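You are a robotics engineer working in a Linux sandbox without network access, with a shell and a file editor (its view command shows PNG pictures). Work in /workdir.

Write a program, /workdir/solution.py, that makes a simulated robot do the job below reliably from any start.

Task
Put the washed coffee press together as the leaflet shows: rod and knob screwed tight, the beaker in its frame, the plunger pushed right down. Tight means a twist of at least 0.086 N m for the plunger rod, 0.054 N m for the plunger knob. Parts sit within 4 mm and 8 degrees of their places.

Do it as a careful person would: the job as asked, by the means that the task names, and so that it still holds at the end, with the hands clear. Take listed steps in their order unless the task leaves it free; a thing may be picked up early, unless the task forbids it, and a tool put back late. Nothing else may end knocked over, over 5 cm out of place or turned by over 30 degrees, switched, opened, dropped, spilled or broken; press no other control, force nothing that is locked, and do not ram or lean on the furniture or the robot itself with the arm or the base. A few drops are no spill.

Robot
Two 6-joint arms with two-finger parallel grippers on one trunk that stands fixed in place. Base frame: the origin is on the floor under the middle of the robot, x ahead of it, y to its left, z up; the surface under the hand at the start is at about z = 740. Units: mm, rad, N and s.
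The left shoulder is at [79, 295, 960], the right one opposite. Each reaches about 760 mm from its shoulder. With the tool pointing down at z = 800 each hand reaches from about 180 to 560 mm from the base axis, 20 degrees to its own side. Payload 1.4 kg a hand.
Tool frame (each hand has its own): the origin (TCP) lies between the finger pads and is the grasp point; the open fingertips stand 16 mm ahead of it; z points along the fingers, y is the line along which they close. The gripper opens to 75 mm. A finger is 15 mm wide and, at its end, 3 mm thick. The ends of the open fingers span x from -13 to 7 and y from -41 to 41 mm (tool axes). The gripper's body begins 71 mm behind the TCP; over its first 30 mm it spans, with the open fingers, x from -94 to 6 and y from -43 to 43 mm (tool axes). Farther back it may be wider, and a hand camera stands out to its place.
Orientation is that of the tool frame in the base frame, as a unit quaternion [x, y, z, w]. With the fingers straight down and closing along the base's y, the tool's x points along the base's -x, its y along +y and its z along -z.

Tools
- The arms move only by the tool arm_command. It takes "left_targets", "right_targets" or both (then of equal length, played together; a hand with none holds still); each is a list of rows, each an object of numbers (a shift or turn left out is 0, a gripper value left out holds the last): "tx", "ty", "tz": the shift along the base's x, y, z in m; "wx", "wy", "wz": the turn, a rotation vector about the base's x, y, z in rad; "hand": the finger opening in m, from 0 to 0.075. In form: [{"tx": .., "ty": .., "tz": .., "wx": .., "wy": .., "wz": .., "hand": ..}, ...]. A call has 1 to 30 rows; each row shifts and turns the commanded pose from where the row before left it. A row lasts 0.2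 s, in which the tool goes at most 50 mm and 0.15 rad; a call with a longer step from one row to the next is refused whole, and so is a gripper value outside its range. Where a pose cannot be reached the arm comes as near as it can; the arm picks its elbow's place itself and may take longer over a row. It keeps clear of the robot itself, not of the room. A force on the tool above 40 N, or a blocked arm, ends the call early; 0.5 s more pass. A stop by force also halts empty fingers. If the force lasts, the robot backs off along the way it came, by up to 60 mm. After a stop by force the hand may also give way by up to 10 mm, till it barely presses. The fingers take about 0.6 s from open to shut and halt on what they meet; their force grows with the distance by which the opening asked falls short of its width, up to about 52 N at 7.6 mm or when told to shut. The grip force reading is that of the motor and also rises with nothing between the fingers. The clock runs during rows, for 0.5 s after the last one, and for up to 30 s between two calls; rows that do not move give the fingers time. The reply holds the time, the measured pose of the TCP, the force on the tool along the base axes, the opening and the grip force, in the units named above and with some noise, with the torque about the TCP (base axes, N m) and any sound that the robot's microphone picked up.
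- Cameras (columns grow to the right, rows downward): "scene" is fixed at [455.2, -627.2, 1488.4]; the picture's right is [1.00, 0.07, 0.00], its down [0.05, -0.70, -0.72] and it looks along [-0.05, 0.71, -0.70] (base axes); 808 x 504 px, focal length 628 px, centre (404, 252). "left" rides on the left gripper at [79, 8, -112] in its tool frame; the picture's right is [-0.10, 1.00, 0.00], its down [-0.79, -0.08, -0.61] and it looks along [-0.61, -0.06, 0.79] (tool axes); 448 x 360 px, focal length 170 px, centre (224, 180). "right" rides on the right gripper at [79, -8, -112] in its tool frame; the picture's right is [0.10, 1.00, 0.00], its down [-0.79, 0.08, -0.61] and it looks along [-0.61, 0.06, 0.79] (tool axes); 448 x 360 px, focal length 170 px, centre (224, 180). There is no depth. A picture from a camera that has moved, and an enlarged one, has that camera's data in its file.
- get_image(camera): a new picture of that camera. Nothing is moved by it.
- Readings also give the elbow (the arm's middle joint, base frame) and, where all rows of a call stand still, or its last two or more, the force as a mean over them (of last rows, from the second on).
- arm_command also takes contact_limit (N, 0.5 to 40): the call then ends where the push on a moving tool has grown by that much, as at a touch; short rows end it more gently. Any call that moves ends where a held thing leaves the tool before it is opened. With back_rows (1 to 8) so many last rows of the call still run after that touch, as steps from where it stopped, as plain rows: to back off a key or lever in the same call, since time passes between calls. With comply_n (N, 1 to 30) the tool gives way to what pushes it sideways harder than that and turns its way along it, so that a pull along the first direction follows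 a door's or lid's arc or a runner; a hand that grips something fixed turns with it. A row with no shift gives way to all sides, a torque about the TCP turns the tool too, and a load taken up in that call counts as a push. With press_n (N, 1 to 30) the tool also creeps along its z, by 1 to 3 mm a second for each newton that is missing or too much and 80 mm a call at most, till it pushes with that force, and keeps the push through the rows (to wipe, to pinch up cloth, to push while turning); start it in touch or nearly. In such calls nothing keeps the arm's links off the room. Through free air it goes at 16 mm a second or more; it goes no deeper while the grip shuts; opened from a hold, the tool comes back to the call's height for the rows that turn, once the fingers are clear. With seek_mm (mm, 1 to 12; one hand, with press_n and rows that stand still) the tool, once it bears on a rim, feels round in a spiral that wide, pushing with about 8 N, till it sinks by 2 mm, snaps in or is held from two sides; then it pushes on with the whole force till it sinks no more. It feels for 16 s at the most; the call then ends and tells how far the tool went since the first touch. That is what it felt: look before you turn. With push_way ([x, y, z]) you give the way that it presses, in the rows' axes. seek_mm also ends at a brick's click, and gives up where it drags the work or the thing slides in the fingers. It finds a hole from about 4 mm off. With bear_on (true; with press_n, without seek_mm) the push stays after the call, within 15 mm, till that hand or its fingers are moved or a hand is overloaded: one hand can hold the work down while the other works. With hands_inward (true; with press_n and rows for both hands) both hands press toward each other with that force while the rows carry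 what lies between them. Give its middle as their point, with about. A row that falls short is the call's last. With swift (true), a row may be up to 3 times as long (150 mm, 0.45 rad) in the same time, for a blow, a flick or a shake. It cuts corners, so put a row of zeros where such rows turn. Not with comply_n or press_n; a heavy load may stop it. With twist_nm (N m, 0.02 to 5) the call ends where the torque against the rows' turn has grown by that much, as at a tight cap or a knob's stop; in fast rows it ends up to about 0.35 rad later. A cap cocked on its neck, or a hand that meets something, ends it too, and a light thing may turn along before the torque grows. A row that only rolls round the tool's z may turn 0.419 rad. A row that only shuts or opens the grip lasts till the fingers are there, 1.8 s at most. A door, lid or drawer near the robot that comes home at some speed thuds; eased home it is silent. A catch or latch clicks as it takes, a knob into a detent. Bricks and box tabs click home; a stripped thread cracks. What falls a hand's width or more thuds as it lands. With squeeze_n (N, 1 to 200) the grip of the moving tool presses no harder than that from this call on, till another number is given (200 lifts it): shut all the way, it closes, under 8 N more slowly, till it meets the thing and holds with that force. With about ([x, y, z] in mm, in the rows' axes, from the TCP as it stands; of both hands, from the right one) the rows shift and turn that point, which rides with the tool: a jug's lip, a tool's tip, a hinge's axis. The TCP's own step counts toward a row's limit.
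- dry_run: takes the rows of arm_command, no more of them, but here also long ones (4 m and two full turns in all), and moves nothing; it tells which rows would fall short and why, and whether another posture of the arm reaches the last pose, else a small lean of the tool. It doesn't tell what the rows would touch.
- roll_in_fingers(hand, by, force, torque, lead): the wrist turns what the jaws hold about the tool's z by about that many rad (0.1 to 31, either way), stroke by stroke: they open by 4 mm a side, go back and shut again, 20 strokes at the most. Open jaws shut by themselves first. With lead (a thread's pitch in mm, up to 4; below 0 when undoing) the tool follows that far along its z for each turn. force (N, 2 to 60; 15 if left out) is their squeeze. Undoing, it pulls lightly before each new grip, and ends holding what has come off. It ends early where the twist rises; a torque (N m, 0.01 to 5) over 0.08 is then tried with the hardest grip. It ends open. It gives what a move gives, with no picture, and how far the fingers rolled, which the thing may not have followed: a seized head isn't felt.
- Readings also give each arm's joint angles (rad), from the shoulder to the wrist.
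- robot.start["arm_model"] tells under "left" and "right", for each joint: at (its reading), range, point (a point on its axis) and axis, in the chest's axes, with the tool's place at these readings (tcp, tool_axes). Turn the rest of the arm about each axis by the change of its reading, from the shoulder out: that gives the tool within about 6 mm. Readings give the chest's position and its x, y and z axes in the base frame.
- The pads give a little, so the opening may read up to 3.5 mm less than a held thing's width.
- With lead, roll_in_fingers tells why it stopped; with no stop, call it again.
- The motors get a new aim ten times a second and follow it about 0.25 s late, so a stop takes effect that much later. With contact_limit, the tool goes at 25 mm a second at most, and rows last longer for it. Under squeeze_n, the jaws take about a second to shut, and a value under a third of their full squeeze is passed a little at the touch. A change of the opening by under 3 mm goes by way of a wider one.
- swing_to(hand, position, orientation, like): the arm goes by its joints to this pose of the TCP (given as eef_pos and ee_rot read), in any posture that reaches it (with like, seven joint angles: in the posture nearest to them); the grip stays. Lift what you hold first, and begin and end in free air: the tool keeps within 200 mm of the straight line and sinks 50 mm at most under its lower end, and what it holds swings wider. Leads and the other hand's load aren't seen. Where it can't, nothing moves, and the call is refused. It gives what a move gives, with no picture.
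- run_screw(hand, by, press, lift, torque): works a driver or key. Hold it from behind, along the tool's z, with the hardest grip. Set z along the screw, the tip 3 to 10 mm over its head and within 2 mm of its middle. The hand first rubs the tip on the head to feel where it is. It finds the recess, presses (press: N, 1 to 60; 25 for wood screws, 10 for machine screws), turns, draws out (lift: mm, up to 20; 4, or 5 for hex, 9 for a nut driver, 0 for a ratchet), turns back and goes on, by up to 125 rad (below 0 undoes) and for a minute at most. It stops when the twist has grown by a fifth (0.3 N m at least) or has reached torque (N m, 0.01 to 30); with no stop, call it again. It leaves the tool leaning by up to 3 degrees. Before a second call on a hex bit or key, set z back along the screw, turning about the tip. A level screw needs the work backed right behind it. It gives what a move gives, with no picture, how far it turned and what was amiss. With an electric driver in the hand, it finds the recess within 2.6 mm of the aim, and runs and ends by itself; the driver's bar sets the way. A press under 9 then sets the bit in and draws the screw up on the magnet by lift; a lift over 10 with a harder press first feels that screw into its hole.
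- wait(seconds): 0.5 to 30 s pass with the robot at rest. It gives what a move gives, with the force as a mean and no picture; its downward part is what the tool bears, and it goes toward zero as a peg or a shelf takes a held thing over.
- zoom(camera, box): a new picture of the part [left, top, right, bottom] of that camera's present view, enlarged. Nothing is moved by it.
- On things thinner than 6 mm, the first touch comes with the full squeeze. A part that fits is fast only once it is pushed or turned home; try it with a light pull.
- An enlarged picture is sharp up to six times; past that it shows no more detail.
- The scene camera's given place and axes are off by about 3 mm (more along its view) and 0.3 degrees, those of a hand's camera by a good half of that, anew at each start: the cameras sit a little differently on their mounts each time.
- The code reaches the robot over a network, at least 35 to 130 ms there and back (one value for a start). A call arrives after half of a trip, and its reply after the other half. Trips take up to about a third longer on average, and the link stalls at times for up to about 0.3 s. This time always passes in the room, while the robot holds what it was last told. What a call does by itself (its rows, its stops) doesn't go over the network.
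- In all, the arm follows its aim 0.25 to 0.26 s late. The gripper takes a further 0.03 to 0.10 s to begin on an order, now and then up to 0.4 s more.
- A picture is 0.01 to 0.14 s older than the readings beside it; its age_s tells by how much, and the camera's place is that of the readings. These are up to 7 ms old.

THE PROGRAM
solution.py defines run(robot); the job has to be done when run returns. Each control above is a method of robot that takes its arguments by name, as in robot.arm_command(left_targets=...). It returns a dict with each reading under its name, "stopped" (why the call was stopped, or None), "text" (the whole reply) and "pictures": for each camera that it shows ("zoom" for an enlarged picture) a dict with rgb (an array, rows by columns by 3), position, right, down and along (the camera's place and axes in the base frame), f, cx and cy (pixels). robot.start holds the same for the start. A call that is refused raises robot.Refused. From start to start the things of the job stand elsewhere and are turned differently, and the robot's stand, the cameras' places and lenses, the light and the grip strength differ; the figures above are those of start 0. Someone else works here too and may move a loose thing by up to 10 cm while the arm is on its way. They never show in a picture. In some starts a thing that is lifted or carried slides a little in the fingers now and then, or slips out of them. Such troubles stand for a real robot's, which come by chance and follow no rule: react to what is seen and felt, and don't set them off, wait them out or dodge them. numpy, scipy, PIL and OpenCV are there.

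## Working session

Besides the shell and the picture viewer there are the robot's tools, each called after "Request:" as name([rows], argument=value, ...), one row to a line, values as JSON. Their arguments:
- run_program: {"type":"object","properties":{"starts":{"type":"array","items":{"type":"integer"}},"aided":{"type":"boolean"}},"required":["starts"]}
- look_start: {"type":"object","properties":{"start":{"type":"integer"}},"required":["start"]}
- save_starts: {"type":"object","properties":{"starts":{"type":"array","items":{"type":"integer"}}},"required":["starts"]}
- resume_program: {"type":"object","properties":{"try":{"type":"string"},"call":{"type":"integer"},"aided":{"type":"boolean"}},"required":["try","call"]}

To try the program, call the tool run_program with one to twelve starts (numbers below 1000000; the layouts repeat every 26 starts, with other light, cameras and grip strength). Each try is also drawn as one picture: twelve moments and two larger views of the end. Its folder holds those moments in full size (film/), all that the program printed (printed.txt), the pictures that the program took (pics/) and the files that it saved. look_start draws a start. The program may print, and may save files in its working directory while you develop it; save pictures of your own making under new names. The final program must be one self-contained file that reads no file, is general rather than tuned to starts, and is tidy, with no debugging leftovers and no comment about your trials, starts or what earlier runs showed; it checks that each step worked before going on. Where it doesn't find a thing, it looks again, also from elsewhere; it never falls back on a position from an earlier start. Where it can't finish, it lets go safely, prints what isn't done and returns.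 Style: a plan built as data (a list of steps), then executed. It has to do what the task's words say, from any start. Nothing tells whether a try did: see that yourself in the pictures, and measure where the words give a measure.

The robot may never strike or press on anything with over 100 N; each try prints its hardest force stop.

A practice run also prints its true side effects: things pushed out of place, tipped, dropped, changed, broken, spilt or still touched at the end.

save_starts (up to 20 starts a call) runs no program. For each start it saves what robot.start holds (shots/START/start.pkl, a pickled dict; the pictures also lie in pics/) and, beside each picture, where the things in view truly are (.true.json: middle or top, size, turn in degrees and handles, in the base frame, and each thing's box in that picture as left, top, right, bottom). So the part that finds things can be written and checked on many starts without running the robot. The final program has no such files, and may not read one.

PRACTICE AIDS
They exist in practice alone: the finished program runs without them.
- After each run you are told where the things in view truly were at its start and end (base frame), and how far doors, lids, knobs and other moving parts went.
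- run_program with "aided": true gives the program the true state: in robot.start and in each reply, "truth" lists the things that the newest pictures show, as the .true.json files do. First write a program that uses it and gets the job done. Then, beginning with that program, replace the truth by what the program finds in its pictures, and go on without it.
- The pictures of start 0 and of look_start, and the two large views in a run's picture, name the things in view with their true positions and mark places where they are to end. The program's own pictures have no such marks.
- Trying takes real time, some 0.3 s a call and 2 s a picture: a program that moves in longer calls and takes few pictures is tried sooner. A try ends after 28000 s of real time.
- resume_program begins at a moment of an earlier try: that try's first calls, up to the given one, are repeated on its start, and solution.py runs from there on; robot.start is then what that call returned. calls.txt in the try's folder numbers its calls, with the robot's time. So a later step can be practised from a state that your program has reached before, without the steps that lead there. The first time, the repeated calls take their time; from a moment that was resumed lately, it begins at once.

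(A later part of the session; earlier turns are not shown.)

```bash
cd /workdir; wc -l src/*.py; cat src/h_job.py
```

```text
  140 src/a_geometry.py
   92 src/b_shapes.py
  206 src/c_vision.py
  148 src/d_belief.py
  265 src/e_arm.py
  204 src/f_scene.py
  220 src/g_plan.py
  604 src/h_job.py
   36 src/z_run.py
 1915 total
# ---------------------------------------------------------------- handling the parts

@dataclass
class Grip:
    """How a part is held: at which height and how far ahead of the TCP, how wide it is at most there, how hard.

    The hand leans by one of the tilts, and comes and goes the way (up, back). The part can slide down between the
    fingers by slack and still be held.
    """
    height: float
    ahead: float
    width: float
    force: float
    opening: float = OPEN
    tilts: tuple = (0.26, 0.4, 0.55, 0.7, 0.1)
    way: tuple = (1, 0)
    slack: float = 0.0

    def clear(self, distance):
        return distance * np.array(self.way)


@dataclass
class Fitting:
    """How a part goes onto another; heights are on the axis of that other one.

    The part's entry, a height on its own axis, is lined up with the mouth within tolerance and dipped in.
    The hand then slides it further or screws it down, bearing on it with push, and its foot ends at seat.
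    The cameras take in span round the mouth.
    """
    part: str
    onto: str
    mouth: float
    seat: float
    dip: float
    tolerance: float
    entry: float = 0.0
    slide: float = 0.0
    push: float = 0.0
    span: float = 45.0


GRIPS = {
    "cross plate": Grip(12.5, 10, 8, 25, opening=34),
    "mesh disc": Grip(0.5, 9, 60.6, 15),
    "spring plate": Grip(1.5, 9, 60, 15),
    "rod": Grip(128, 2, 6, 200, opening=30),
    "lid": Grip(32, 9, 19.3, 25, opening=44, tilts=(0.4, 0.55, 0.26, 0.7)),
    "knob": Grip(12.5, 8, 26.6, 35, opening=52),
    "plunger": Grip(160.5, 5, 26.6, 200, opening=52, tilts=(0.55, 0.7, 0.4, 0.9, 1.1, 1.25)),
    "beaker": Grip(74, 9, 65.8, 35, tilts=(1.22, 1.18, 1.26), way=(0, 1), slack=40),
    "hanging plunger": Grip(122, 9, 71, 35, way=(0, 1), slack=15),
}
# Where a hand goes to look over the table: x, y towards its own side, z, heading and tilt.
SURVEY = ((310, 140, 1010, -0.2, 0.3), (340, 200, 1010, -0.3, 0.75), (480, 130, 1080, -0.4, 0.6),
          (320, 260, 1000, 0.2, 0.45), (330, 60, 980, -0.5, 0.6), (480, 300, 1080, 0, 0.6),
          (400, 230, 980, -0.7, 0.5), (260, 200, 980, -0.5, 0.1))


class Job(Planner):
    """The steps of the job."""

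    def __init__(self, robot):
        super().__init__(robot)
        self.mishaps, self.strokes = (Trouble, robot.Refused, np.linalg.LinAlgError), {}
        self.plunger_parts, self.plunger_in = {}, False

    def seek(self, things, enough, roam):
        """Looks over the table from one place after another till all the things have been seen well enough.

        At first they are sought within roam of where they were, then everywhere.
        """
        holder = self.things["frame"]
        for round_, (x, y, z, yaw, tilt) in enumerate(SURVEY):
            for arm in self.arms:
                if arm.held or all(thing.merit > enough for thing in things) and holder.handle is not None:
                    continue
                self.retire(self.other(arm))
                self.travel(arm, pointing([x, y * arm.outward, z], yaw * arm.outward, tilt))
                for box in TILES:
                    view = self.snap(arm, box)
                    for thing in self.standing():
                        self.track(arm, view, thing)
                    self.spot(arm, view, [thing for thing in things if thing.merit > enough], 70)
                    doubtful = [thing for thing in things if thing.merit <= enough]
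                    self.spot(arm, view, doubtful, roam if round_ < 3 else np.inf)
                    view.pose = arm.eye
                    self.note_wood(view)
                    if holder.known and holder.handle is None:
                        self.find_handle(view)
        missing = [thing.name for thing in things if not thing.known]
        if missing:
            raise Trouble("could not find the " + ", the ".join(missing))

    def pair(self, fit):
        return self.things[fit.part], self.things[fit.onto]

    # ---- taking and leaving

    @staticmethod
    def lies_flat(thing):
        """Whether a thing lies so low that only the very fingertips can take it."""
        return GRIPS[thing.name].height < 5 and thing.foot[2] < TABLE + 13

    def grasp(self, thing, foot, tilt):
        """A tool pose that holds the thing, were its foot there; it is still to be turned about the upright."""
        grip = GRIPS[thing.name]
        return pointing(foot + Z * grip.height, 0, tilt) @ frame(-Z * (15 if self.lies_flat(thing) else grip.ahead))

    @staticmethod
    def headings(thing):
        """The headings at which the fingers close level across a disc that lies aslant; none if any will do."""
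        if GRIPS[thing.name].height > 5 or norm(thing.axis[:2]) < 0.06:
            return []
        return np.arctan2(*thing.axis[1::-1]) + np.add.outer([0, np.pi], [-0.3, 0, 0.3]).ravel()

    def delivery(self, arm, thing, tool, goal, near, slide):
        """The best turn, as (cost, pose), of a tool pose that holds a thing at the goal, slides it and leaves it."""
        grip = GRIPS[thing.name]
        gap = self.gauge(arm, grip.width + 10, [thing, *near], (thing, inv(tool) @ frame(goal)), alone=True)
        return self.stance(arm, tool, goal, gap, [(30 + grip.slack, 0), (-slide, 0), grip.clear(45) - [slide, 0]])

    def choose_grasp(self, thing, goal, near, slide):
        """The arm and tool pose that best take the thing, and then can put its foot at the goal."""
        grip, best = GRIPS[thing.name], (np.inf, None, None)
        for arm, (rank, tilt) in product(self.arms, enumerate(grip.tilts)):
            if arm.held or 0.3 * rank > best[0]:
                continue
            gap = self.gauge(arm, grip.opening, [thing, thing.base or thing], alone=True)
            tool = self.grasp(thing, thing.foot, tilt)
            cost, pose = self.stance(arm, tool, thing.foot, gap, [(30, 0), grip.clear(55)], self.headings(thing))
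            if cost + 0.3 * rank < best[0]:
                cost += 0.3 * rank + self.delivery(arm, thing, self.grasp(thing, goal, tilt), goal, near, slide)[0]
                best = min(best, (cost, arm, pose), key=lambda choice: choice[0])
        if best[1] is None:
            raise Trouble(f"no way to take the {thing.name}")
        return best[1:]

    def relocate(self, arm, thing):
        """Searches, from where an arm is, for a thing that is not where it was."""
        thing.merit = 0.0
        self.belief.loosen(thing.index, spread(4, 0, 0))
        self.belief.loosen(arm.play, 2 * PLAY)
        view = self.snap(arm, [74, 0, 374, 241])
        if not (self.track(arm, view, thing) or self.spot(arm, view, [thing], 130)):
            raise Trouble(f"the {thing.name} is not where it was")

    def pick(self, thing, goal, near=(), slide=0.0):
        """Takes a thing up so that it can be brought to the goal; gives the arm that holds it."""
        grip = GRIPS[thing.name]
        for _ in range(4):
            if thing.holder:
                break
            arm, pose = self.choose_grasp(thing, goal, near, slide)
            offset = inv(frame(thing.foot)) @ pose
            self.retire(self.other(arm))
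            self.travel(arm, lifted(pose, *grip.clear(55)))
            arm.grip(grip.opening)
            if not self.look(arm, thing)[0] or norm(difference(frame(thing.foot) @ offset, pose)) > 20:
                self.relocate(arm, thing)
                continue
            arm.glide(lifted(frame(thing.foot) @ offset, *grip.clear(12 + 20 * grip.way[1])))
            if self.look(arm, thing)[0]:
                self.close_on(arm, thing, frame(thing.foot) @ offset)
            if not thing.holder:
                arm.grip(grip.opening)
                arm.glide(lifted(frame(thing.foot) @ offset, *grip.clear(55)))
        if not thing.holder:
            raise Trouble(f"could not take the {thing.name}")
        return thing.holder

    def close_on(self, arm, thing, pose):
        """Goes to a tool pose, shuts the fingers on a thing and lifts it, if they hold it."""
        grip = GRIPS[thing.name]
        arm.reach(lifted(pose, 4 * self.lies_flat(thing)))
        if self.lies_flat(thing):
            arm.glide(pose, 3, push=3, touch=True)
        arm.grip(0, grip.force)
        if self.between(arm, thing):
            local, thing.origin = inv(arm.tool) @ thing.pose, thing.foot
            local[1, 3] -= apply(local, Z * grip.height)[1]
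            thing.put(local, [1.5, 0.8, 1.5, 0.02, 0.05, 0.02], arm)
            arm.held = thing
            arm.glide(lifted(arm.tool, 30), 6)
            self.check_hold(arm)

    @staticmethod
    def between(arm, thing):
        """Whether the fingers stand as wide as the thing."""
        return -4.8 < arm.opening - GRIPS[thing.name].width < 0

    def check_hold(self, arm):
        if not self.between(arm, arm.held):
            raise Trouble(f"the {arm.held.name} is out of the hand")

    def release(self, arm):
        arm.send([arm.rest()])
        arm.grip(min(GRIPS[arm.held.name].width + 18, OPEN))
        arm.held.rest, arm.held.fallen, arm.held = 0.0, False, None

    @staticmethod
    def upright(arm):
        """The tool pose that stands an arm's load upright on its foot."""
        return spun(arm.tool, arm.held.foot, lean_between(arm.held.axis, Z))

    def carry(self, arm, goal, near=(), slide=0.0):
        """Brings an arm's load, upright, to a little above the place where its foot is to be."""
        thing = arm.held
        self.retire(self.other(arm))
        tool = frame(goal - thing.foot) @ self.upright(arm)
        pose = self.delivery(arm, thing, tool, goal, near, slide)[1]
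        if pose is None:
            raise Trouble(f"no way to bring the {thing.name} to its place")
        self.travel(arm, lifted(pose, 30 + GRIPS[thing.name].slack))

    def lower(self, arm, place, push=0.0):
        """Takes an arm's load down, upright, till its foot is at a place; the push sets in on the way."""
        thing = arm.held
        path = arm.line(arm.tool, frame(place - thing.foot) @ self.upright(arm), 5)
        if path is None:
            raise Trouble(f"the {arm.side} arm cannot lower the {thing.name}")
        arm.follow(path, np.linspace(0, push, len(path)), touch=True)

    def set_down(self, arm, place, slide=0.0):
        """Stands an arm's load at a place; the hand goes on down by slide before it lets go."""
        thing = arm.held
        self.carry(arm, place, slide=slide)
        self.look(arm, thing)
        self.lower(arm, place - Z * (2 + slide))
        place = thing.foot
        self.release(arm)
        thing.stand(place, 2, thing)
        arm.glide(lifted(arm.tool, *GRIPS[thing.name].clear(45)))
        if not self.look(arm, thing)[0]:
            raise Trouble(f"the {thing.name} does not stand where it was put")

    # ---- putting one part on another

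    def watch(self, arm, target, fit, covered=False):
        """Measures an arm's load and its target with both cameras; a covered target need not show."""
        thing, eyes = arm.held, (self.other(arm), arm)
        for span in (fit.span, 200, 200):
            seen = np.any([self.look(eye, target, thing, near=target.point(fit.mouth), span=span) for eye in eyes], 0)
            self.check_hold(arm)
            if seen[1] and (seen[0] or covered):
                return
            self.belief.loosen(target.index, spread(3, 0, 0) * ~seen[0])
            self.belief.loosen(thing.index, spread(3, 3, 0.1) * ~seen[1])
        raise Trouble(f"lost sight of the {(target if seen[1] else thing).name}")

    def align(self, arm, target, fit, hover=9.0):
        """Holds the load so that the shoulder alone can take its entry to the mouth; gives how far it is above."""
        thing = arm.held
        for round_ in range(12):
            self.watch(arm, target, fit)
            point, goal = thing.point(fit.entry), target.point(fit.mouth)
            way, lean = arm.posture.jacobian(point)[:3, 1], lean_between(thing.axis, target.axis)
            above = (point - goal)[2]
            miss = norm(point - goal - way * above / way[2])
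            if norm(lean) > 0.04 or miss > 4 + round_ or not 3 < above < hover + 7:
                arm.glide(frame(goal + way * hover / way[2] - point) @ spun(arm.tool, point, lean), 6)
            elif miss > fit.tolerance:
                arm.trim(point, goal, way, fit.tolerance / 2)
            else:
                return above
        raise Trouble(f"could not line the {thing.name} up")

    def entered(self, arm, target, fit):
        """Whether the entry of an arm's load is seen to be dipped into the target's mouth."""
        thing = arm.held
        self.belief.loosen(target.index, spread(2, 0, 0))
        self.belief.loosen(thing.index, [0.5, 0.2, 0.5, 0.01, 0.03, 0.01])
        self.watch(arm, target, fit, covered=True)
        offset = thing.point(fit.entry) - target.point(fit.mouth)
        inside = offset[2] < -0.6 * fit.dip and norm(offset[:2]) < 28 and thing.axis[2] > 0.985
        if inside:
            target.stand(thing.point(fit.entry), 1.5, thing)
        return inside

    def post(self, watcher, target, height, across=None):
        """Brings a camera to where it sees a target's axis about a height."""
        around = 8 * np.array([0 * X, X, -X, Y, -Y])
        points = np.vstack([target.point(height + up) + around for up in (-8, 0, 10, 25)])
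        self.travel(watcher, self.lookout(watcher, points, [target], across))

    def present(self, thing, target, fit):
        """Holds a thing over its target, with the other hand's camera looking on; gives the arm that holds it."""
        arm = self.pick(thing, target.point(fit.mouth - fit.entry), [target], fit.slide)
        watcher = self.other(arm)
        self.carry(arm, target.point(fit.mouth - fit.entry), [target], fit.slide)
        self.look(arm, thing, target)
        self.post(watcher, target, fit.mouth, target.foot - arm.eye[:3, 3])
        self.orient(watcher, target)
        if GRIPS[thing.name].slack:
            self.look(watcher, thing)
        return arm

    def dip(self, arm, target, fit):
        """Lines an arm's load up and dips its entry into the target's mouth."""
        descent = self.align(arm, target, fit) + fit.dip + 3
        arm.descend(arm.held.point(fit.entry), descent)

    def insert(self, fit):
        """Takes a part and dips it onto or into its target till it is seen to be in; gives the arm that holds it."""
        thing, target = self.pair(fit)
        arm = self.present(thing, target, fit)
        tries = (lambda: self.dip(arm, target, fit), lambda: arm.descend(thing.point(fit.entry), 6),
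                 lambda: arm.wiggle(thing.point(fit.entry), 3))
        for _ in range(4):
            for move in tries:
                move()
                if self.entered(arm, target, fit):
                    return arm
            arm.glide(lifted(arm.tool, 14), 6)
        raise Trouble(f"the {thing.name} does not go onto the {target.name}")

    def slide(self, arm, base, fit):
        """Takes a load that has entered its base on down, harder if it sticks; the base centres itself on it."""
        thing, end = arm.held, fit.mouth - fit.entry - fit.slide
        for force in (fit.push, 1.5 * fit.push + 3, 2 * fit.push + 4):
            with suppress(Trouble):
                self.lower(arm, base.point(end), force)
            base.stand(thing.foot, 2, thing)
            if (thing.foot - base.foot)[2] < end + 3 + 5 * (fit.push == 0) or not self.between(arm, thing):
                break

    def leave(self, arm, base, level):
        """Lets a part go on its base and draws the hand off."""
        thing = arm.held
        self.release(arm)
        thing.mount(base, level, 2)
        arm.glide(lifted(arm.tool, *GRIPS[thing.name].clear(max(45, base.point(base.height + 35)[2] - arm.tool[2, 3]))))

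    def measure(self, eyes, thing, doubt):
        """Measures the level at which a thing sits on its base; tells whether it was seen."""
        base = thing.base
        base.stand(base.foot, 2, base)
        thing.mount(base, thing.level, doubt)
        seen = np.any([self.look(eye, base, thing, near=thing.foot, span=2.5 * base.height) for eye in eyes], 0)[1]
        thing.level = (thing.foot - base.foot)[2]
        return seen

    def confirm(self, fit, leeway=2.5):
        """Makes sure, if need be from other places, that a part is down at its seat, and adds it to its base."""
        thing, base = self.pair(fit)
        for watcher in (None, *self.arms):
            if watcher:
                base.stand(base.foot, 4, base)
                self.retire(self.other(watcher))
                self.post(watcher, base, fit.seat + thing.height / 2)
            thing.level = fit.seat
            eyes = [eye for eye in self.arms if norm(eye.eye[:3, 3] - thing.point(thing.height)) < 400]
            if eyes and self.measure(eyes, thing, leeway) and thing.level < fit.seat + leeway:
                return thing.merge(fit.seat)
        raise Trouble(f"the {thing.name} is not seen to be down on the {base.name}")

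    @staticmethod
    def stroke(arm, path, push):
        """Turns through true joint angles, pushing down harder towards the end; gives the twist there."""
        arm.send(arm.leads(path, np.interp(np.arange(len(path))[::-1], [3, 7], [push, 7])), swift=True)
        twist = arm.twist
        arm.send([arm.rest()])
        return twist

    def hangs(self, arm, base, level):
        """Whether a base is seen to hang from an arm's load, whose foot is at that level on it."""
        thing, place = arm.held, base.foot
        for doubt in (1, 2.5):
            deviation = spread(doubt + 0.015 * level, 1.5, 0.02 * doubt)
            base.put(thing.pose @ frame(-Z * level), deviation, like=thing.jacobian())
            view = self.snap(arm, self.window(arm, [base], 3))
            self.track(arm, view, thing)
            if self.track(arm, view, base, 0.34 if "lid" in base.parts else 0.26):
                return True
        base.stand(place, 6)
        return False

    def carry_hanging(self, arm, base, level):
        """Brings a base that hangs from an arm's load to a little above a free place."""
        thing, own, place = arm.held, arm.held.parts, self.free_place(base)
        thing.parts, base.known = {**own, **{name: foot - level for name, foot in base.parts.items()}}, False
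        try:
            self.carry(arm, place + Z * level)
        finally:
            thing.parts = own

    def choose_winding(self, thing, base):
        """The arm and tool pose that turn a thing on its base with the longest strokes."""
        best = 0.0, None, None
        for tilt, arm in product((0.26, 0.4, 0.55, 0.7), self.arms):
            gap = self.gauge(arm, GRIPS[thing.name].width + 18, [thing, base], alone=True)
            pose = self.stance(arm, self.grasp(thing, thing.foot, tilt), thing.foot, gap, [(45, 0)])[1]
            if pose is not None:
                angle = np.ptp(self.sweep(arm, pose, thing.foot, gap, arm.swing(pose, thing.foot)))
                at_hand = norm(arm.tool[:3, 3] - pose[:3, 3]) < 80
                best = max(best, (angle - tilt + 0.3 * at_hand, arm, pose), key=lambda way: way[0])
        if best[1] is None:
            raise Trouble(f"no way to turn the {thing.name}")
        return best[1:]

    # ---- the steps; each can be taken up again after a mishap

    def survey(self):
        """Finds all the parts; their places tell where the drying board lies and the leaflet leans behind them."""
        self.seek(list(self.things.values()), 1.4, np.inf)
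        mesh, rod = (self.things[name].foot for name in ("mesh disc", "rod"))
        self.fixtures = [(*place[:2], 62, TABLE + 8) for place in np.linspace(mesh, rod, 4)]
        self.fixtures += [(*self.things[name].foot[:2], 26, TABLE + 18) for name in ("mesh disc", "spring plate")]
        rear = unit((rod - mesh)[:2])
        last = max((thing.foot[:2] for thing in self.standing()), key=rear.dot)
        self.fixtures += [(*(last + rear * (2000 + back)), 2000, TABLE + top)
                          for back, top in ((80, 90), (130, 180), (180, 270))]

    def make_room(self, name, reach):
        """Stands a part where both hands can work on it, unless it is within reach of the nearer shoulder."""
        thing = self.things[name]
        place, distance = self.free_place(thing), min(norm((thing.foot - arm.base)[:2]) for arm in self.arms)
        if thing.holder or distance > reach and (thing.fallen or norm(place - thing.foot) > 1):
            self.set_down(self.pick(thing, place), place)

    def stack(self, fit):
        """Puts a part onto or into another, takes it down as far as the hand can go, and lets it settle."""
        thing, base = self.pair(fit)
        if not thing.holder and norm((thing.foot - base.foot)[:2]) < 5:
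            thing.mount(base, fit.seat, 2)
        if not thing.base:
            arm = self.insert(fit)
            if fit.slide:
                self.slide(arm, base, fit)
                if (thing.point(fit.entry) - base.foot)[2] > fit.mouth - 20:
                    raise Trouble(f"the {thing.name} sticks at the mouth of the {base.name}")
            self.leave(arm, base, fit.seat)
        self.confirm(fit)

    def start_thread(self, fit):
        """Sets a part on its thread, turns it back and then forward, tries it with a light pull, and lets it go."""
        (thing, base), level = self.pair(fit), fit.mouth - fit.dip
        if thing.base:
            return
        arm = thing.holder
        if arm and self.hangs(arm, base, level):
            self.carry_hanging(arm, base, level)
        else:
            arm = self.present(thing, base, fit)
            self.dip(arm, base, fit)
            self.retire(self.other(arm))
            tool, centre, gap = self.upright(arm), thing.foot, self.gauge(arm, arm.opening + 18, [thing, base])
            first, last = self.sweep(arm, tool, centre, gap, arm.swing(tool, centre))
            last = np.clip(first - 1.2, last, arm.swing(tool, centre))
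            arm.follow(arm.arc(tool, centre, min(first, last + 1.6)), 3, touch=True)
            self.stroke(arm, arm.arc(tool, centre, last), 7)
            arm.glide(lifted(arm.tool, 25), 6)
            if not self.hangs(arm, base, level):
                raise Trouble(f"the {thing.name} has not caught the thread")
        self.lower(arm, np.r_[thing.foot[:2], TABLE + level - 2])
        base.stand(thing.foot, 3, thing)
        self.leave(arm, base, level)

    def tighten(self, fit, tight, slips=np.inf):
        """Screws a part down, stroke by stroke, till it is at its seat and the twist has grown well beyond tight.

        A part that a later step will tighten further is left when the fingers have slipped on it so many times there.
        """
        (thing, base), grip, strokes = self.pair(fit), GRIPS[fit.part], self.strokes.setdefault(fit.part, [])
        thing.mount(base, thing.level, 1.5)
        arm, pose = self.choose_winding(thing, base)
        offset, middle = inv(frame(thing.foot)) @ pose, arm.swing(pose, thing.foot)
        self.retire(self.other(arm))
        self.travel(arm, lifted(pose, 40))
        arm.grip(grip.width + 18)
        if not self.measure([arm], thing, 1.5):
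            raise Trouble(f"the {thing.name} is not seen on its thread")
        arm.glide(frame(thing.foot) @ offset)
        while len(strokes) < 60:
            gap = self.gauge(arm, arm.opening, [thing, base])
            first, last = self.sweep(arm, frame(thing.foot) @ offset, thing.foot, gap, middle)
            arm.follow(arm.arc(frame(thing.foot) @ offset, thing.foot, first), swift=True)
            if not (self.measure([arm], thing, 1) or self.measure([arm], thing, 2)):
                raise Trouble(f"the {thing.name} is not seen on its thread")
            pose = arm.swung(frame(thing.foot) @ offset, thing.foot, first)
            if norm(difference(pose, arm.tool)[:3]) > 2.5:
                arm.reach(pose, 2.5)
            arm.grip(0, grip.force)
            if not self.between(arm, thing):
                raise Trouble(f"the fingers missed the {thing.name}")
            path = arm.arc(arm.tool, thing.point(grip.height), last)
            strokes.append((thing.level, self.stroke(arm, path, fit.push)))
            arm.grip(grip.width + 18)
            levels, twists = np.transpose(strokes)
            rises = np.sort(twists[levels < fit.seat + 1.5] - np.median(twists[:6]))
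            if len(rises) > slips or len(rises) > 1 and rises[-2:].mean() > 1.25 * tight:
                arm.follow(arm.arc(frame(thing.foot) @ offset, thing.foot, middle), swift=True)
                arm.glide(lifted(arm.tool, 40))
                return self.confirm(fit)
        raise Trouble(f"the {thing.name} does not get tight")

    def sink_plunger(self, fit):
        """Puts the plunger into the beaker and pushes it to the bottom; the lid stays behind on the rim."""
        plunger, beaker = self.pair(fit)
        plunger.name = "plunger"
        if not plunger.base:
            self.insert(fit)
            self.plunger_parts = plunger.parts
            plunger.base, plunger.parts = beaker, {name: plunger.parts[name] for name in ("rod", "knob")}
            beaker.parts["lid"] = fit.mouth - 12.5
        elif not plunger.holder:
            plunger.mount(beaker, plunger.level, 3)
            self.pick(plunger, beaker.point(fit.seat), [beaker])
        arm = plunger.holder
        self.slide(arm, beaker, fit)
        self.leave(arm, beaker, fit.seat)
        self.confirm(fit)
        self.plunger_in = True

    def seat_beaker(self, fit, plunger_fit):
        """Stands the beaker in its frame; a plunger that has come out of it on the way is first put back."""
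        if not self.plunger_in:
            self.sink_plunger(plunger_fit)
        self.stack(fit)

    def withdraw(self):
        """Takes both hands clear of the work."""
        for arm in sorted(self.arms, key=lambda arm: -arm.tool[2, 3]):
            self.retire(arm)

    # ---- when a step goes wrong

    def lose_beaker(self, arm):
        """Notes that the beaker has slid from under the lid, by which the fingers are left holding the plunger."""
        beaker, plunger, grip = arm.held, self.things["cross plate"], GRIPS["hanging plunger"]
        plunger.name, plunger.base, plunger.parts = "hanging plunger", None, self.plunger_parts
        plunger.put(inv(arm.tool) @ frame(apply(arm.tool, Z * grip.ahead) - Z * grip.height), spread(4, 4, 0.1), arm)
        arm.held, self.plunger_in, beaker.parts, beaker.fallen = plunger, False, {"beaker": 0.0}, True
        beaker.stand(beaker.origin, 30)

    def get_clear(self, arm):
        """Finds out what a hand still holds, and lifts it off the work."""
        arm.send([arm.rest()] * 3)
        thing = arm.held
        if thing and arm.opening < GRIPS[thing.name].width / 2:
            arm.held, thing.rest, thing.fallen = None, thing.shape.rest / 3, True
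            thing.stand(thing.foot, 30)
        if not arm.held:
            arm.grip(min(arm.opening + 18, OPEN))
        for _ in range(3):
            if arm.held or self.gauge(arm, arm.opening)(arm.true_angles) < 40:
                arm.glide(lifted(arm.tool, 14), 6, touch=True)
        if arm.held and self.plunger_in and not any(self.look(arm, thing)[0] for _ in range(2)):
            self.lose_beaker(arm)

    def recover(self):
        """Takes both hands clear, and looks again where everything stands."""
        for arm in self.arms:
            with suppress(*self.mishaps):
                self.get_clear(arm)
        for thing in self.standing():
            if thing.base and thing.fallen:
                thing.base = None
                thing.stand(thing.foot, 30)
            elif thing.base:
                thing.merge(thing.level)
        if self.fixtures:
            loose = [thing for thing in self.things.values() if not thing.holder and not thing.base]
            for thing in loose:
                thing.merit = 0.0
            self.seek(loose, 0.6, 130)

    def put_back(self):
        """Puts down what has slid in the fingers, or may have slid far, so that it can be gripped anew."""
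        for arm in self.arms:
            name = arm.held and arm.held.name
            if name == "beaker":
                self.set_down(arm, arm.held.origin)
            elif name == "hanging plunger":
                self.set_down(arm, self.free_place(arm.held), 45)
            elif name == "plunger" and not arm.held.base or name and not self.between(arm, arm.held):
                self.set_down(arm, self.free_place(arm.held))

    def attempt(self, step, arguments):
        """Does a step, anew if it goes wrong; gives what was wrong the last time if it never works."""
        for _ in range(6):
            try:
                return step(self, *arguments)
            except self.mishaps as mishap:
                reason = str(mishap)
            for remedy in (self.recover, self.put_back):
                with suppress(*self.mishaps):
                    remedy()
        return reason

    def give_up(self):
        """Puts down what the hands hold, where there is room or where it was or right below, and takes them clear."""
        for arm, back in product(self.arms, (False, True)):
            with suppress(*self.mishaps):
                if arm.held:
                    self.set_down(arm, arm.held.origin if back else self.free_place(arm.held))
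        for arm in self.arms:
            with suppress(*self.mishaps):
                if arm.held:
                    self.lower(arm, np.r_[arm.held.foot[:2], TABLE])
                    self.release(arm)
        with suppress(*self.mishaps):
            self.withdraw()
```

```bash
cd /workdir; cat src/z_run.py; cat src/f_scene.py
```

```text
# ---------------------------------------------------------------- the plan

MESH = Fitting("mesh disc", "cross plate", mouth=18, seat=2.1, dip=6, tolerance=0.5)
SPRING = Fitting("spring plate", "cross plate", mouth=18, seat=3.2, dip=6, tolerance=0.5)
ROD = Fitting("rod", "cross plate", mouth=18, seat=7, dip=5, tolerance=0.45, push=15)
LID = Fitting("lid", "cross plate", mouth=155, seat=12, dip=10, tolerance=0.5, entry=20, slide=88, span=200)
KNOB = Fitting("knob", "cross plate", mouth=155, seat=148, dip=2.5, tolerance=0.45, push=21, span=70)
PLUNGER = Fitting("cross plate", "beaker", mouth=118.5, seat=3, dip=8, tolerance=0.7, slide=115, push=10)
BEAKER = Fitting("beaker", "frame", mouth=73, seat=5.5, dip=8, tolerance=0.6, slide=63, push=4)

PLAN = [
    ("find the parts", Job.survey),
    ("stand the cross plate within reach of both hands", Job.make_room, "cross plate", 0),
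    ("lay the mesh disc on the cross plate", Job.stack, MESH),
    ("lay the spring plate on the mesh disc", Job.stack, SPRING),
    ("set the rod on its thread", Job.start_thread, ROD),
    ("screw the rod tight", Job.tighten, ROD, 0.086, 7),
    ("slide the lid onto the rod", Job.stack, LID),
    ("set the knob on its thread", Job.start_thread, KNOB),
    ("screw the knob tight, and by it the rod once more", Job.tighten, KNOB, 0.086),
    ("bring the beaker nearer if it stands far off", Job.make_room, "beaker", 620),
    ("push the plunger right down in the beaker", Job.sink_plunger, PLUNGER),
    ("stand the beaker in its frame", Job.seat_beaker, BEAKER, PLUNGER),
    ("take the hands clear", Job.withdraw),
]


def run(robot):
    job = Job(robot)
    for number, (_, step, *arguments) in enumerate(PLAN):
        reason = job.attempt(step, arguments)
        if reason:
            job.give_up()
            print(f"Stopped: {reason}. Not done: " + "; ".join(label for label, *_ in PLAN[number:]) + ".")
            return
    print("The coffee press is put together.")
# ---------------------------------------------------------------- keeping track of the things

# The halves of a hand camera's picture that look past the fingers, the course (out, up) of the frame's handle,
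# the corners of the area to search, and a grid on the table's plane.
TILES = ([20, 0, 244, 180], [204, 0, 428, 180])
HANDLE = ((48, 88), (56, 97), (66, 98), (73, 88), (75, 72), (75, 56))
REGION = np.array([[200, -480], [740, 480]])
CELLS = np.moveaxis(np.mgrid[140:740:6, -480:480:6, TABLE:TABLE + 1][..., 0], 0, -1)


class Scene:
    """Both arms, the things on the table, and the ways of looking at them."""

    def __init__(self, robot):
        self.robot, self.belief = robot, Belief()
        self.arms = [Arm(robot, side, self.belief) for side in ("left", "right")]
        self.things = {name: Thing(self.belief, name) for name in SHAPES}
        self.fixtures, self.wood = [], np.zeros(CELLS.shape[:2])

    def other(self, arm):
        return self.arms[arm is self.arms[0]]

    def standing(self, but=()):
        return [thing for thing in self.things.values() if thing.known and not thing.holder and thing not in but]

    def snap(self, arm, box):
        picture = self.robot.zoom(camera=arm.side, box=[float(edge) for edge in box])["pictures"]["zoom"]
        return View(picture, arm.eye, arm.tone)

    def cover(self, thing):
        """A function that tells which points the hands or the other things hide from an eye."""
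        hands = [(arm.opening, inv(arm.tool)) for arm in self.arms]
        others = [([(a, b, foot + low, foot + high) for shape, foot in other.stack for a, b, low, high in shape.solids],
                   inv(other.pose)) for other in self.things.values() if other.known and other is not thing]

        def hidden(points, eye):
            masks = [hidden_by_hand(opening, apply(back, points), apply(back, eye)) for opening, back in hands]
            masks += [hidden_by_solids(solids, apply(back, points), apply(back, eye), 0.4) for solids, back in others]
            return np.any(masks, 0)
        return hidden

    def doubt(self, arm, thing):
        """The covariance of a thing's pose against an arm's camera, and its deviation across the view."""
        jacobian = thing.jacobian() - arm.jacobian(thing.foot, of_camera=True)
        covariance = jacobian @ self.belief.covariance @ jacobian.T
        middle = thing.point(thing.height / 2)
        ray = unit(middle - arm.eye[:3, 3])
        across = (np.eye(3) - np.outer(ray, ray)) @ np.c_[np.eye(3), np.cross(np.eye(3), middle - thing.foot).T]
        return covariance, np.sqrt(np.linalg.eigvalsh(across @ covariance @ across.T).max())

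    def accept(self, arm, eye, thing, fit, limit=4.5):
        """Takes a fit, made from the camera pose eye, into the belief unless it is too far from what is expected."""
        middle = np.average(fit.points, axis=0, weights=fit.weights)
        ray, lean = middle - eye[:3, 3], 0.006 + 0.8 / max(np.ptp(fit.points @ fit.pose[:3, 2]), 25)
        flaws = np.c_[0.008 * np.r_[ray, 0, 0, 0], np.eye(6, 3) * (0.08 + 0.0004 * norm(ray)),
                      lean * np.r_[np.cross(np.eye(3), fit.pose[:3, 3] - middle).T, np.eye(3)],
                      np.r_[0, 0, 0, fit.pose[:3, 2]]]
        into = np.kron(np.eye(2), eye[:3, :3].T)
        noise, seen = into @ (fit.covariance + flaws @ flaws.T) @ into.T, inv(eye) @ fit.pose

        def model():
            jacobian = thing.jacobian() - arm.jacobian(thing.foot, of_camera=True)
            return difference(seen, inv(arm.eye) @ thing.pose), np.kron(np.eye(2), arm.eye[:3, :3].T) @ jacobian

        if self.belief.surprise(model, noise) > limit:
            return False
        self.belief.update(model, noise)
        return True

    def track(self, arm, view, thing, least=0.32):
        """Measures a thing near its expected pose; tells whether at least that share of its outline shows there."""
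        view.pose = arm.eye
        covariance, across = self.doubt(arm, thing)
        covariance = 4 * covariance + np.diag(spread(0.5, 0.5, 0.005) ** 2)
        hidden = self.cover(thing)
        fits = [view.fit(thing.stack, thing.pose, covariance, np.clip(2.5 * across, 0.8, 3), hidden)]
        if across > 1.5 or not fits[0] or fits[0].quality < 0.5:
            fits += [view.fit(thing.stack, frame(shift) @ thing.pose, covariance, 1.4, hidden)
                     for shift in view.shifts(thing.stack, thing.pose, across + 1, hidden, 2)]
        fits = sorted(filter(None, fits), key=lambda fit: -fit.quality)
        enough = max(np.interp(across, [3, 8], [least, least + 0.18]), 0.8 * fits[0].quality if fits else 0)
        return any(self.accept(arm, view.pose, thing, fit) for fit in fits if fit.quality > enough)

    def refit(self, arm, view, thing):
        """Searches a view for the other hand's load, which may have slid and turned between the pads."""
        tool, hidden = thing.holder.tool, self.cover(thing)
        poses = [frame(-Z * drop) @ spun(thing.pose, tool[:3, 3], tool[:3, 1] * tilt)
                 for drop, tilt in product(np.arange(0, thing.height / 4, 14), np.linspace(-0.24, 0.24, 7))]
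        fits = [view.fit(thing.stack, frame(shift) @ pose, np.diag(spread(6, 6, 0.05) ** 2), 2, hidden)
                for pose in poses for shift in view.shifts(thing.stack, pose, 5, hidden, 1)]
        fit = max(filter(None, fits), key=lambda fit: fit.quality, default=None)
        if not fit or fit.quality < (0.62 if thing.name == "beaker" else 0.75) * thing.shape.quality:
            return False
        self.belief.loosen(thing.index, difference(inv(tool) @ fit.pose, thing.local) * [1, 0, 1, 0, 1, 0])
        return self.accept(arm, view.pose, thing, fit)

    def search(self, view, thing, roam):
        """Likely poses of a standing thing in a view, within roam of its place, as (merit, fit)."""
        low, high = REGION
        if thing.known:
            low, high = np.maximum(low, thing.foot[:2] - roam), np.minimum(high, thing.foot[:2] + roam)
        hidden, prior = self.cover(thing), np.diag(spread(20, 20, 0.12 if thing.fallen else 0.03) ** 2)
        shape, rise = thing.face
        for likeness, place in view.candidates(shape, TABLE + thing.rest + rise, low, high, 3):
            place = place - Z * rise
            ray = place + Z * thing.height / 2 - view.eye
            fits = [view.fit(thing.stack, frame(place + ray * depth), prior, 3.5, hidden) for depth in (0, -0.06, 0.06)]
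            fit = max(filter(None, fits), key=lambda fit: fit.quality, default=None)
            if fit and fit.quality > 0.38:
                yield min(likeness, 1) * min(fit.quality / thing.shape.quality, 1.05), fit

    def spot(self, arm, view, things, roam=np.inf):
        """Searches a view for things, the best matches first, and gives those that it found.

        Each sighting adds to a thing's merit; a match elsewhere counts only if it has more merit than that.
        """
        view.pose, found = arm.eye, []
        finds = [(merit - 0.2 * (thing.name == "beaker"), merit, thing, fit)
                 for thing in things for merit, fit in self.search(view, thing, roam) if merit > 0.68]
        for _, merit, thing, fit in sorted(finds, key=lambda find: -find[0]):
            place = apply(arm.eye @ inv(view.pose), fit.pose[:3, 3])
            rivals = [other for other in self.standing([thing]) if not (thing.fallen or other.fallen)
                      and norm((other.foot - place)[:2]) < 0.8 * (other.shape.radius + thing.shape.radius)]
            if thing in found or any(other in found or other.merit > merit for other in rivals):
                continue
            if thing.known and self.accept(arm, view.pose, thing, fit):
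                thing.merit += merit
            elif merit > thing.merit and self.adopt(arm, view.pose, thing, fit, place):
                thing.merit = merit
            else:
                continue
            found.append(thing)
            for other in rivals:
                other.known, other.merit = False, 0.0
        return found

    def adopt(self, arm, eye, thing, fit, place):
        """Takes a fit as a thing's new place, if the thing can stand there at the size that it shows."""
        before = self.belief.mean.copy(), self.belief.covariance.copy(), thing.axes, thing.known
        thing.stand(place, 60)
        if self.accept(arm, eye, thing, fit):
            thing.handle = None
            return True
        self.belief.mean, self.belief.covariance, thing.axes, thing.known = before
        return False

    def find_handle(self, view):
        """Finds which way the frame's black handle points, if the view shows it."""
        holder = self.things["frame"]
        angles = np.linspace(0, 2 * np.pi, 120, endpoint=False)
        headings = np.c_[np.cos(angles), np.sin(angles), 0 * angles]
        points = holder.foot + np.array([headings * out + Z * up for out, up in HANDLE]).transpose(1, 0, 2)
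        seen = ~self.cover(holder)(points.reshape(-1, 3), view.eye).reshape(points.shape[:2])
        score = (view.sample(view.dark, view.project(points)) * seen).mean(1)
        score = (score + np.roll(score, 1) + np.roll(score, -1)) / 3
        if score.max() > 0.6:
            holder.handle = headings[score.argmax()]

    def note_wood(self, view):
        """Lets a view vote for the cells of the table's plane that it shows as wood, and against the others."""
        pixels = view.project(CELLS)
        self.wood += (view.sample(view.inside, pixels) > 0.99) * np.where(view.sample(view.cool, pixels) < 0.07, 1, -3)

    def table(self):
        """The outline of as much of the table as has been seen."""
        return cv2.convexHull(np.float32(CELLS[cv2.erode(np.uint8(self.wood > 0), np.ones((3, 3))) > 0, :2]))

    def window(self, arm, things, margin, near=None, span=45):
        """The part of an arm's picture that shows the things, or what of them is within span of the point near."""
        back, low, high = inv(arm.eye), [], []
        for thing in things:
            balls = thing.balls(thing.pose)
            if near is not None:
                distance = norm(balls[:, :3] - near, axis=1)
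                balls = balls[distance < max(span, distance.min() + 28)]
            local = apply(back, balls[:, :3])
            depth = np.maximum(local[:, 2:], 20)
            pixels = arm.size / 2 + arm.focal * local[:, :2] / depth
            room = arm.focal * (balls[:, 3:] + margin + 2 * self.doubt(arm, thing)[1]) / depth * 1.2
            low.append((pixels - room).min(0))
            high.append((pixels + room).max(0))
        low, high = np.clip(np.min(low, 0), 0, arm.size), np.clip(np.max(high, 0), 0, arm.size)
        half = arm.size / 2 * np.clip(((high - low) / arm.size).max(), 1 / 6, 1)
        centre = np.clip((low + high) / 2, half, arm.size - half)
        return np.r_[centre - half, centre + half]

    def look(self, arm, *things, **part):
        """Measures things in one enlarged picture; tells for each whether it was seen."""
        view = self.snap(arm, self.window(arm, things, 3, **part))

        def search(thing):
            if thing.holder:
                return thing.holder is not arm and self.refit(arm, view, thing)
            return self.doubt(arm, thing)[1] > 2 and bool(self.spot(arm, view, [thing], 25))
        return [self.track(arm, view, thing) or search(thing) for thing in things]

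    def orient(self, arm, target):
        """Lets a camera that has just come measure the whole of a target and the things round it."""
        around = [thing for thing in self.standing() if norm(thing.foot - target.foot) < 170]
        view = self.snap(arm, self.window(arm, around if self.doubt(arm, target)[1] > 3 else [target], 0))
        for thing in sorted(around, key=lambda thing: -thing.shape.quality):
            self.track(arm, view, thing)
```

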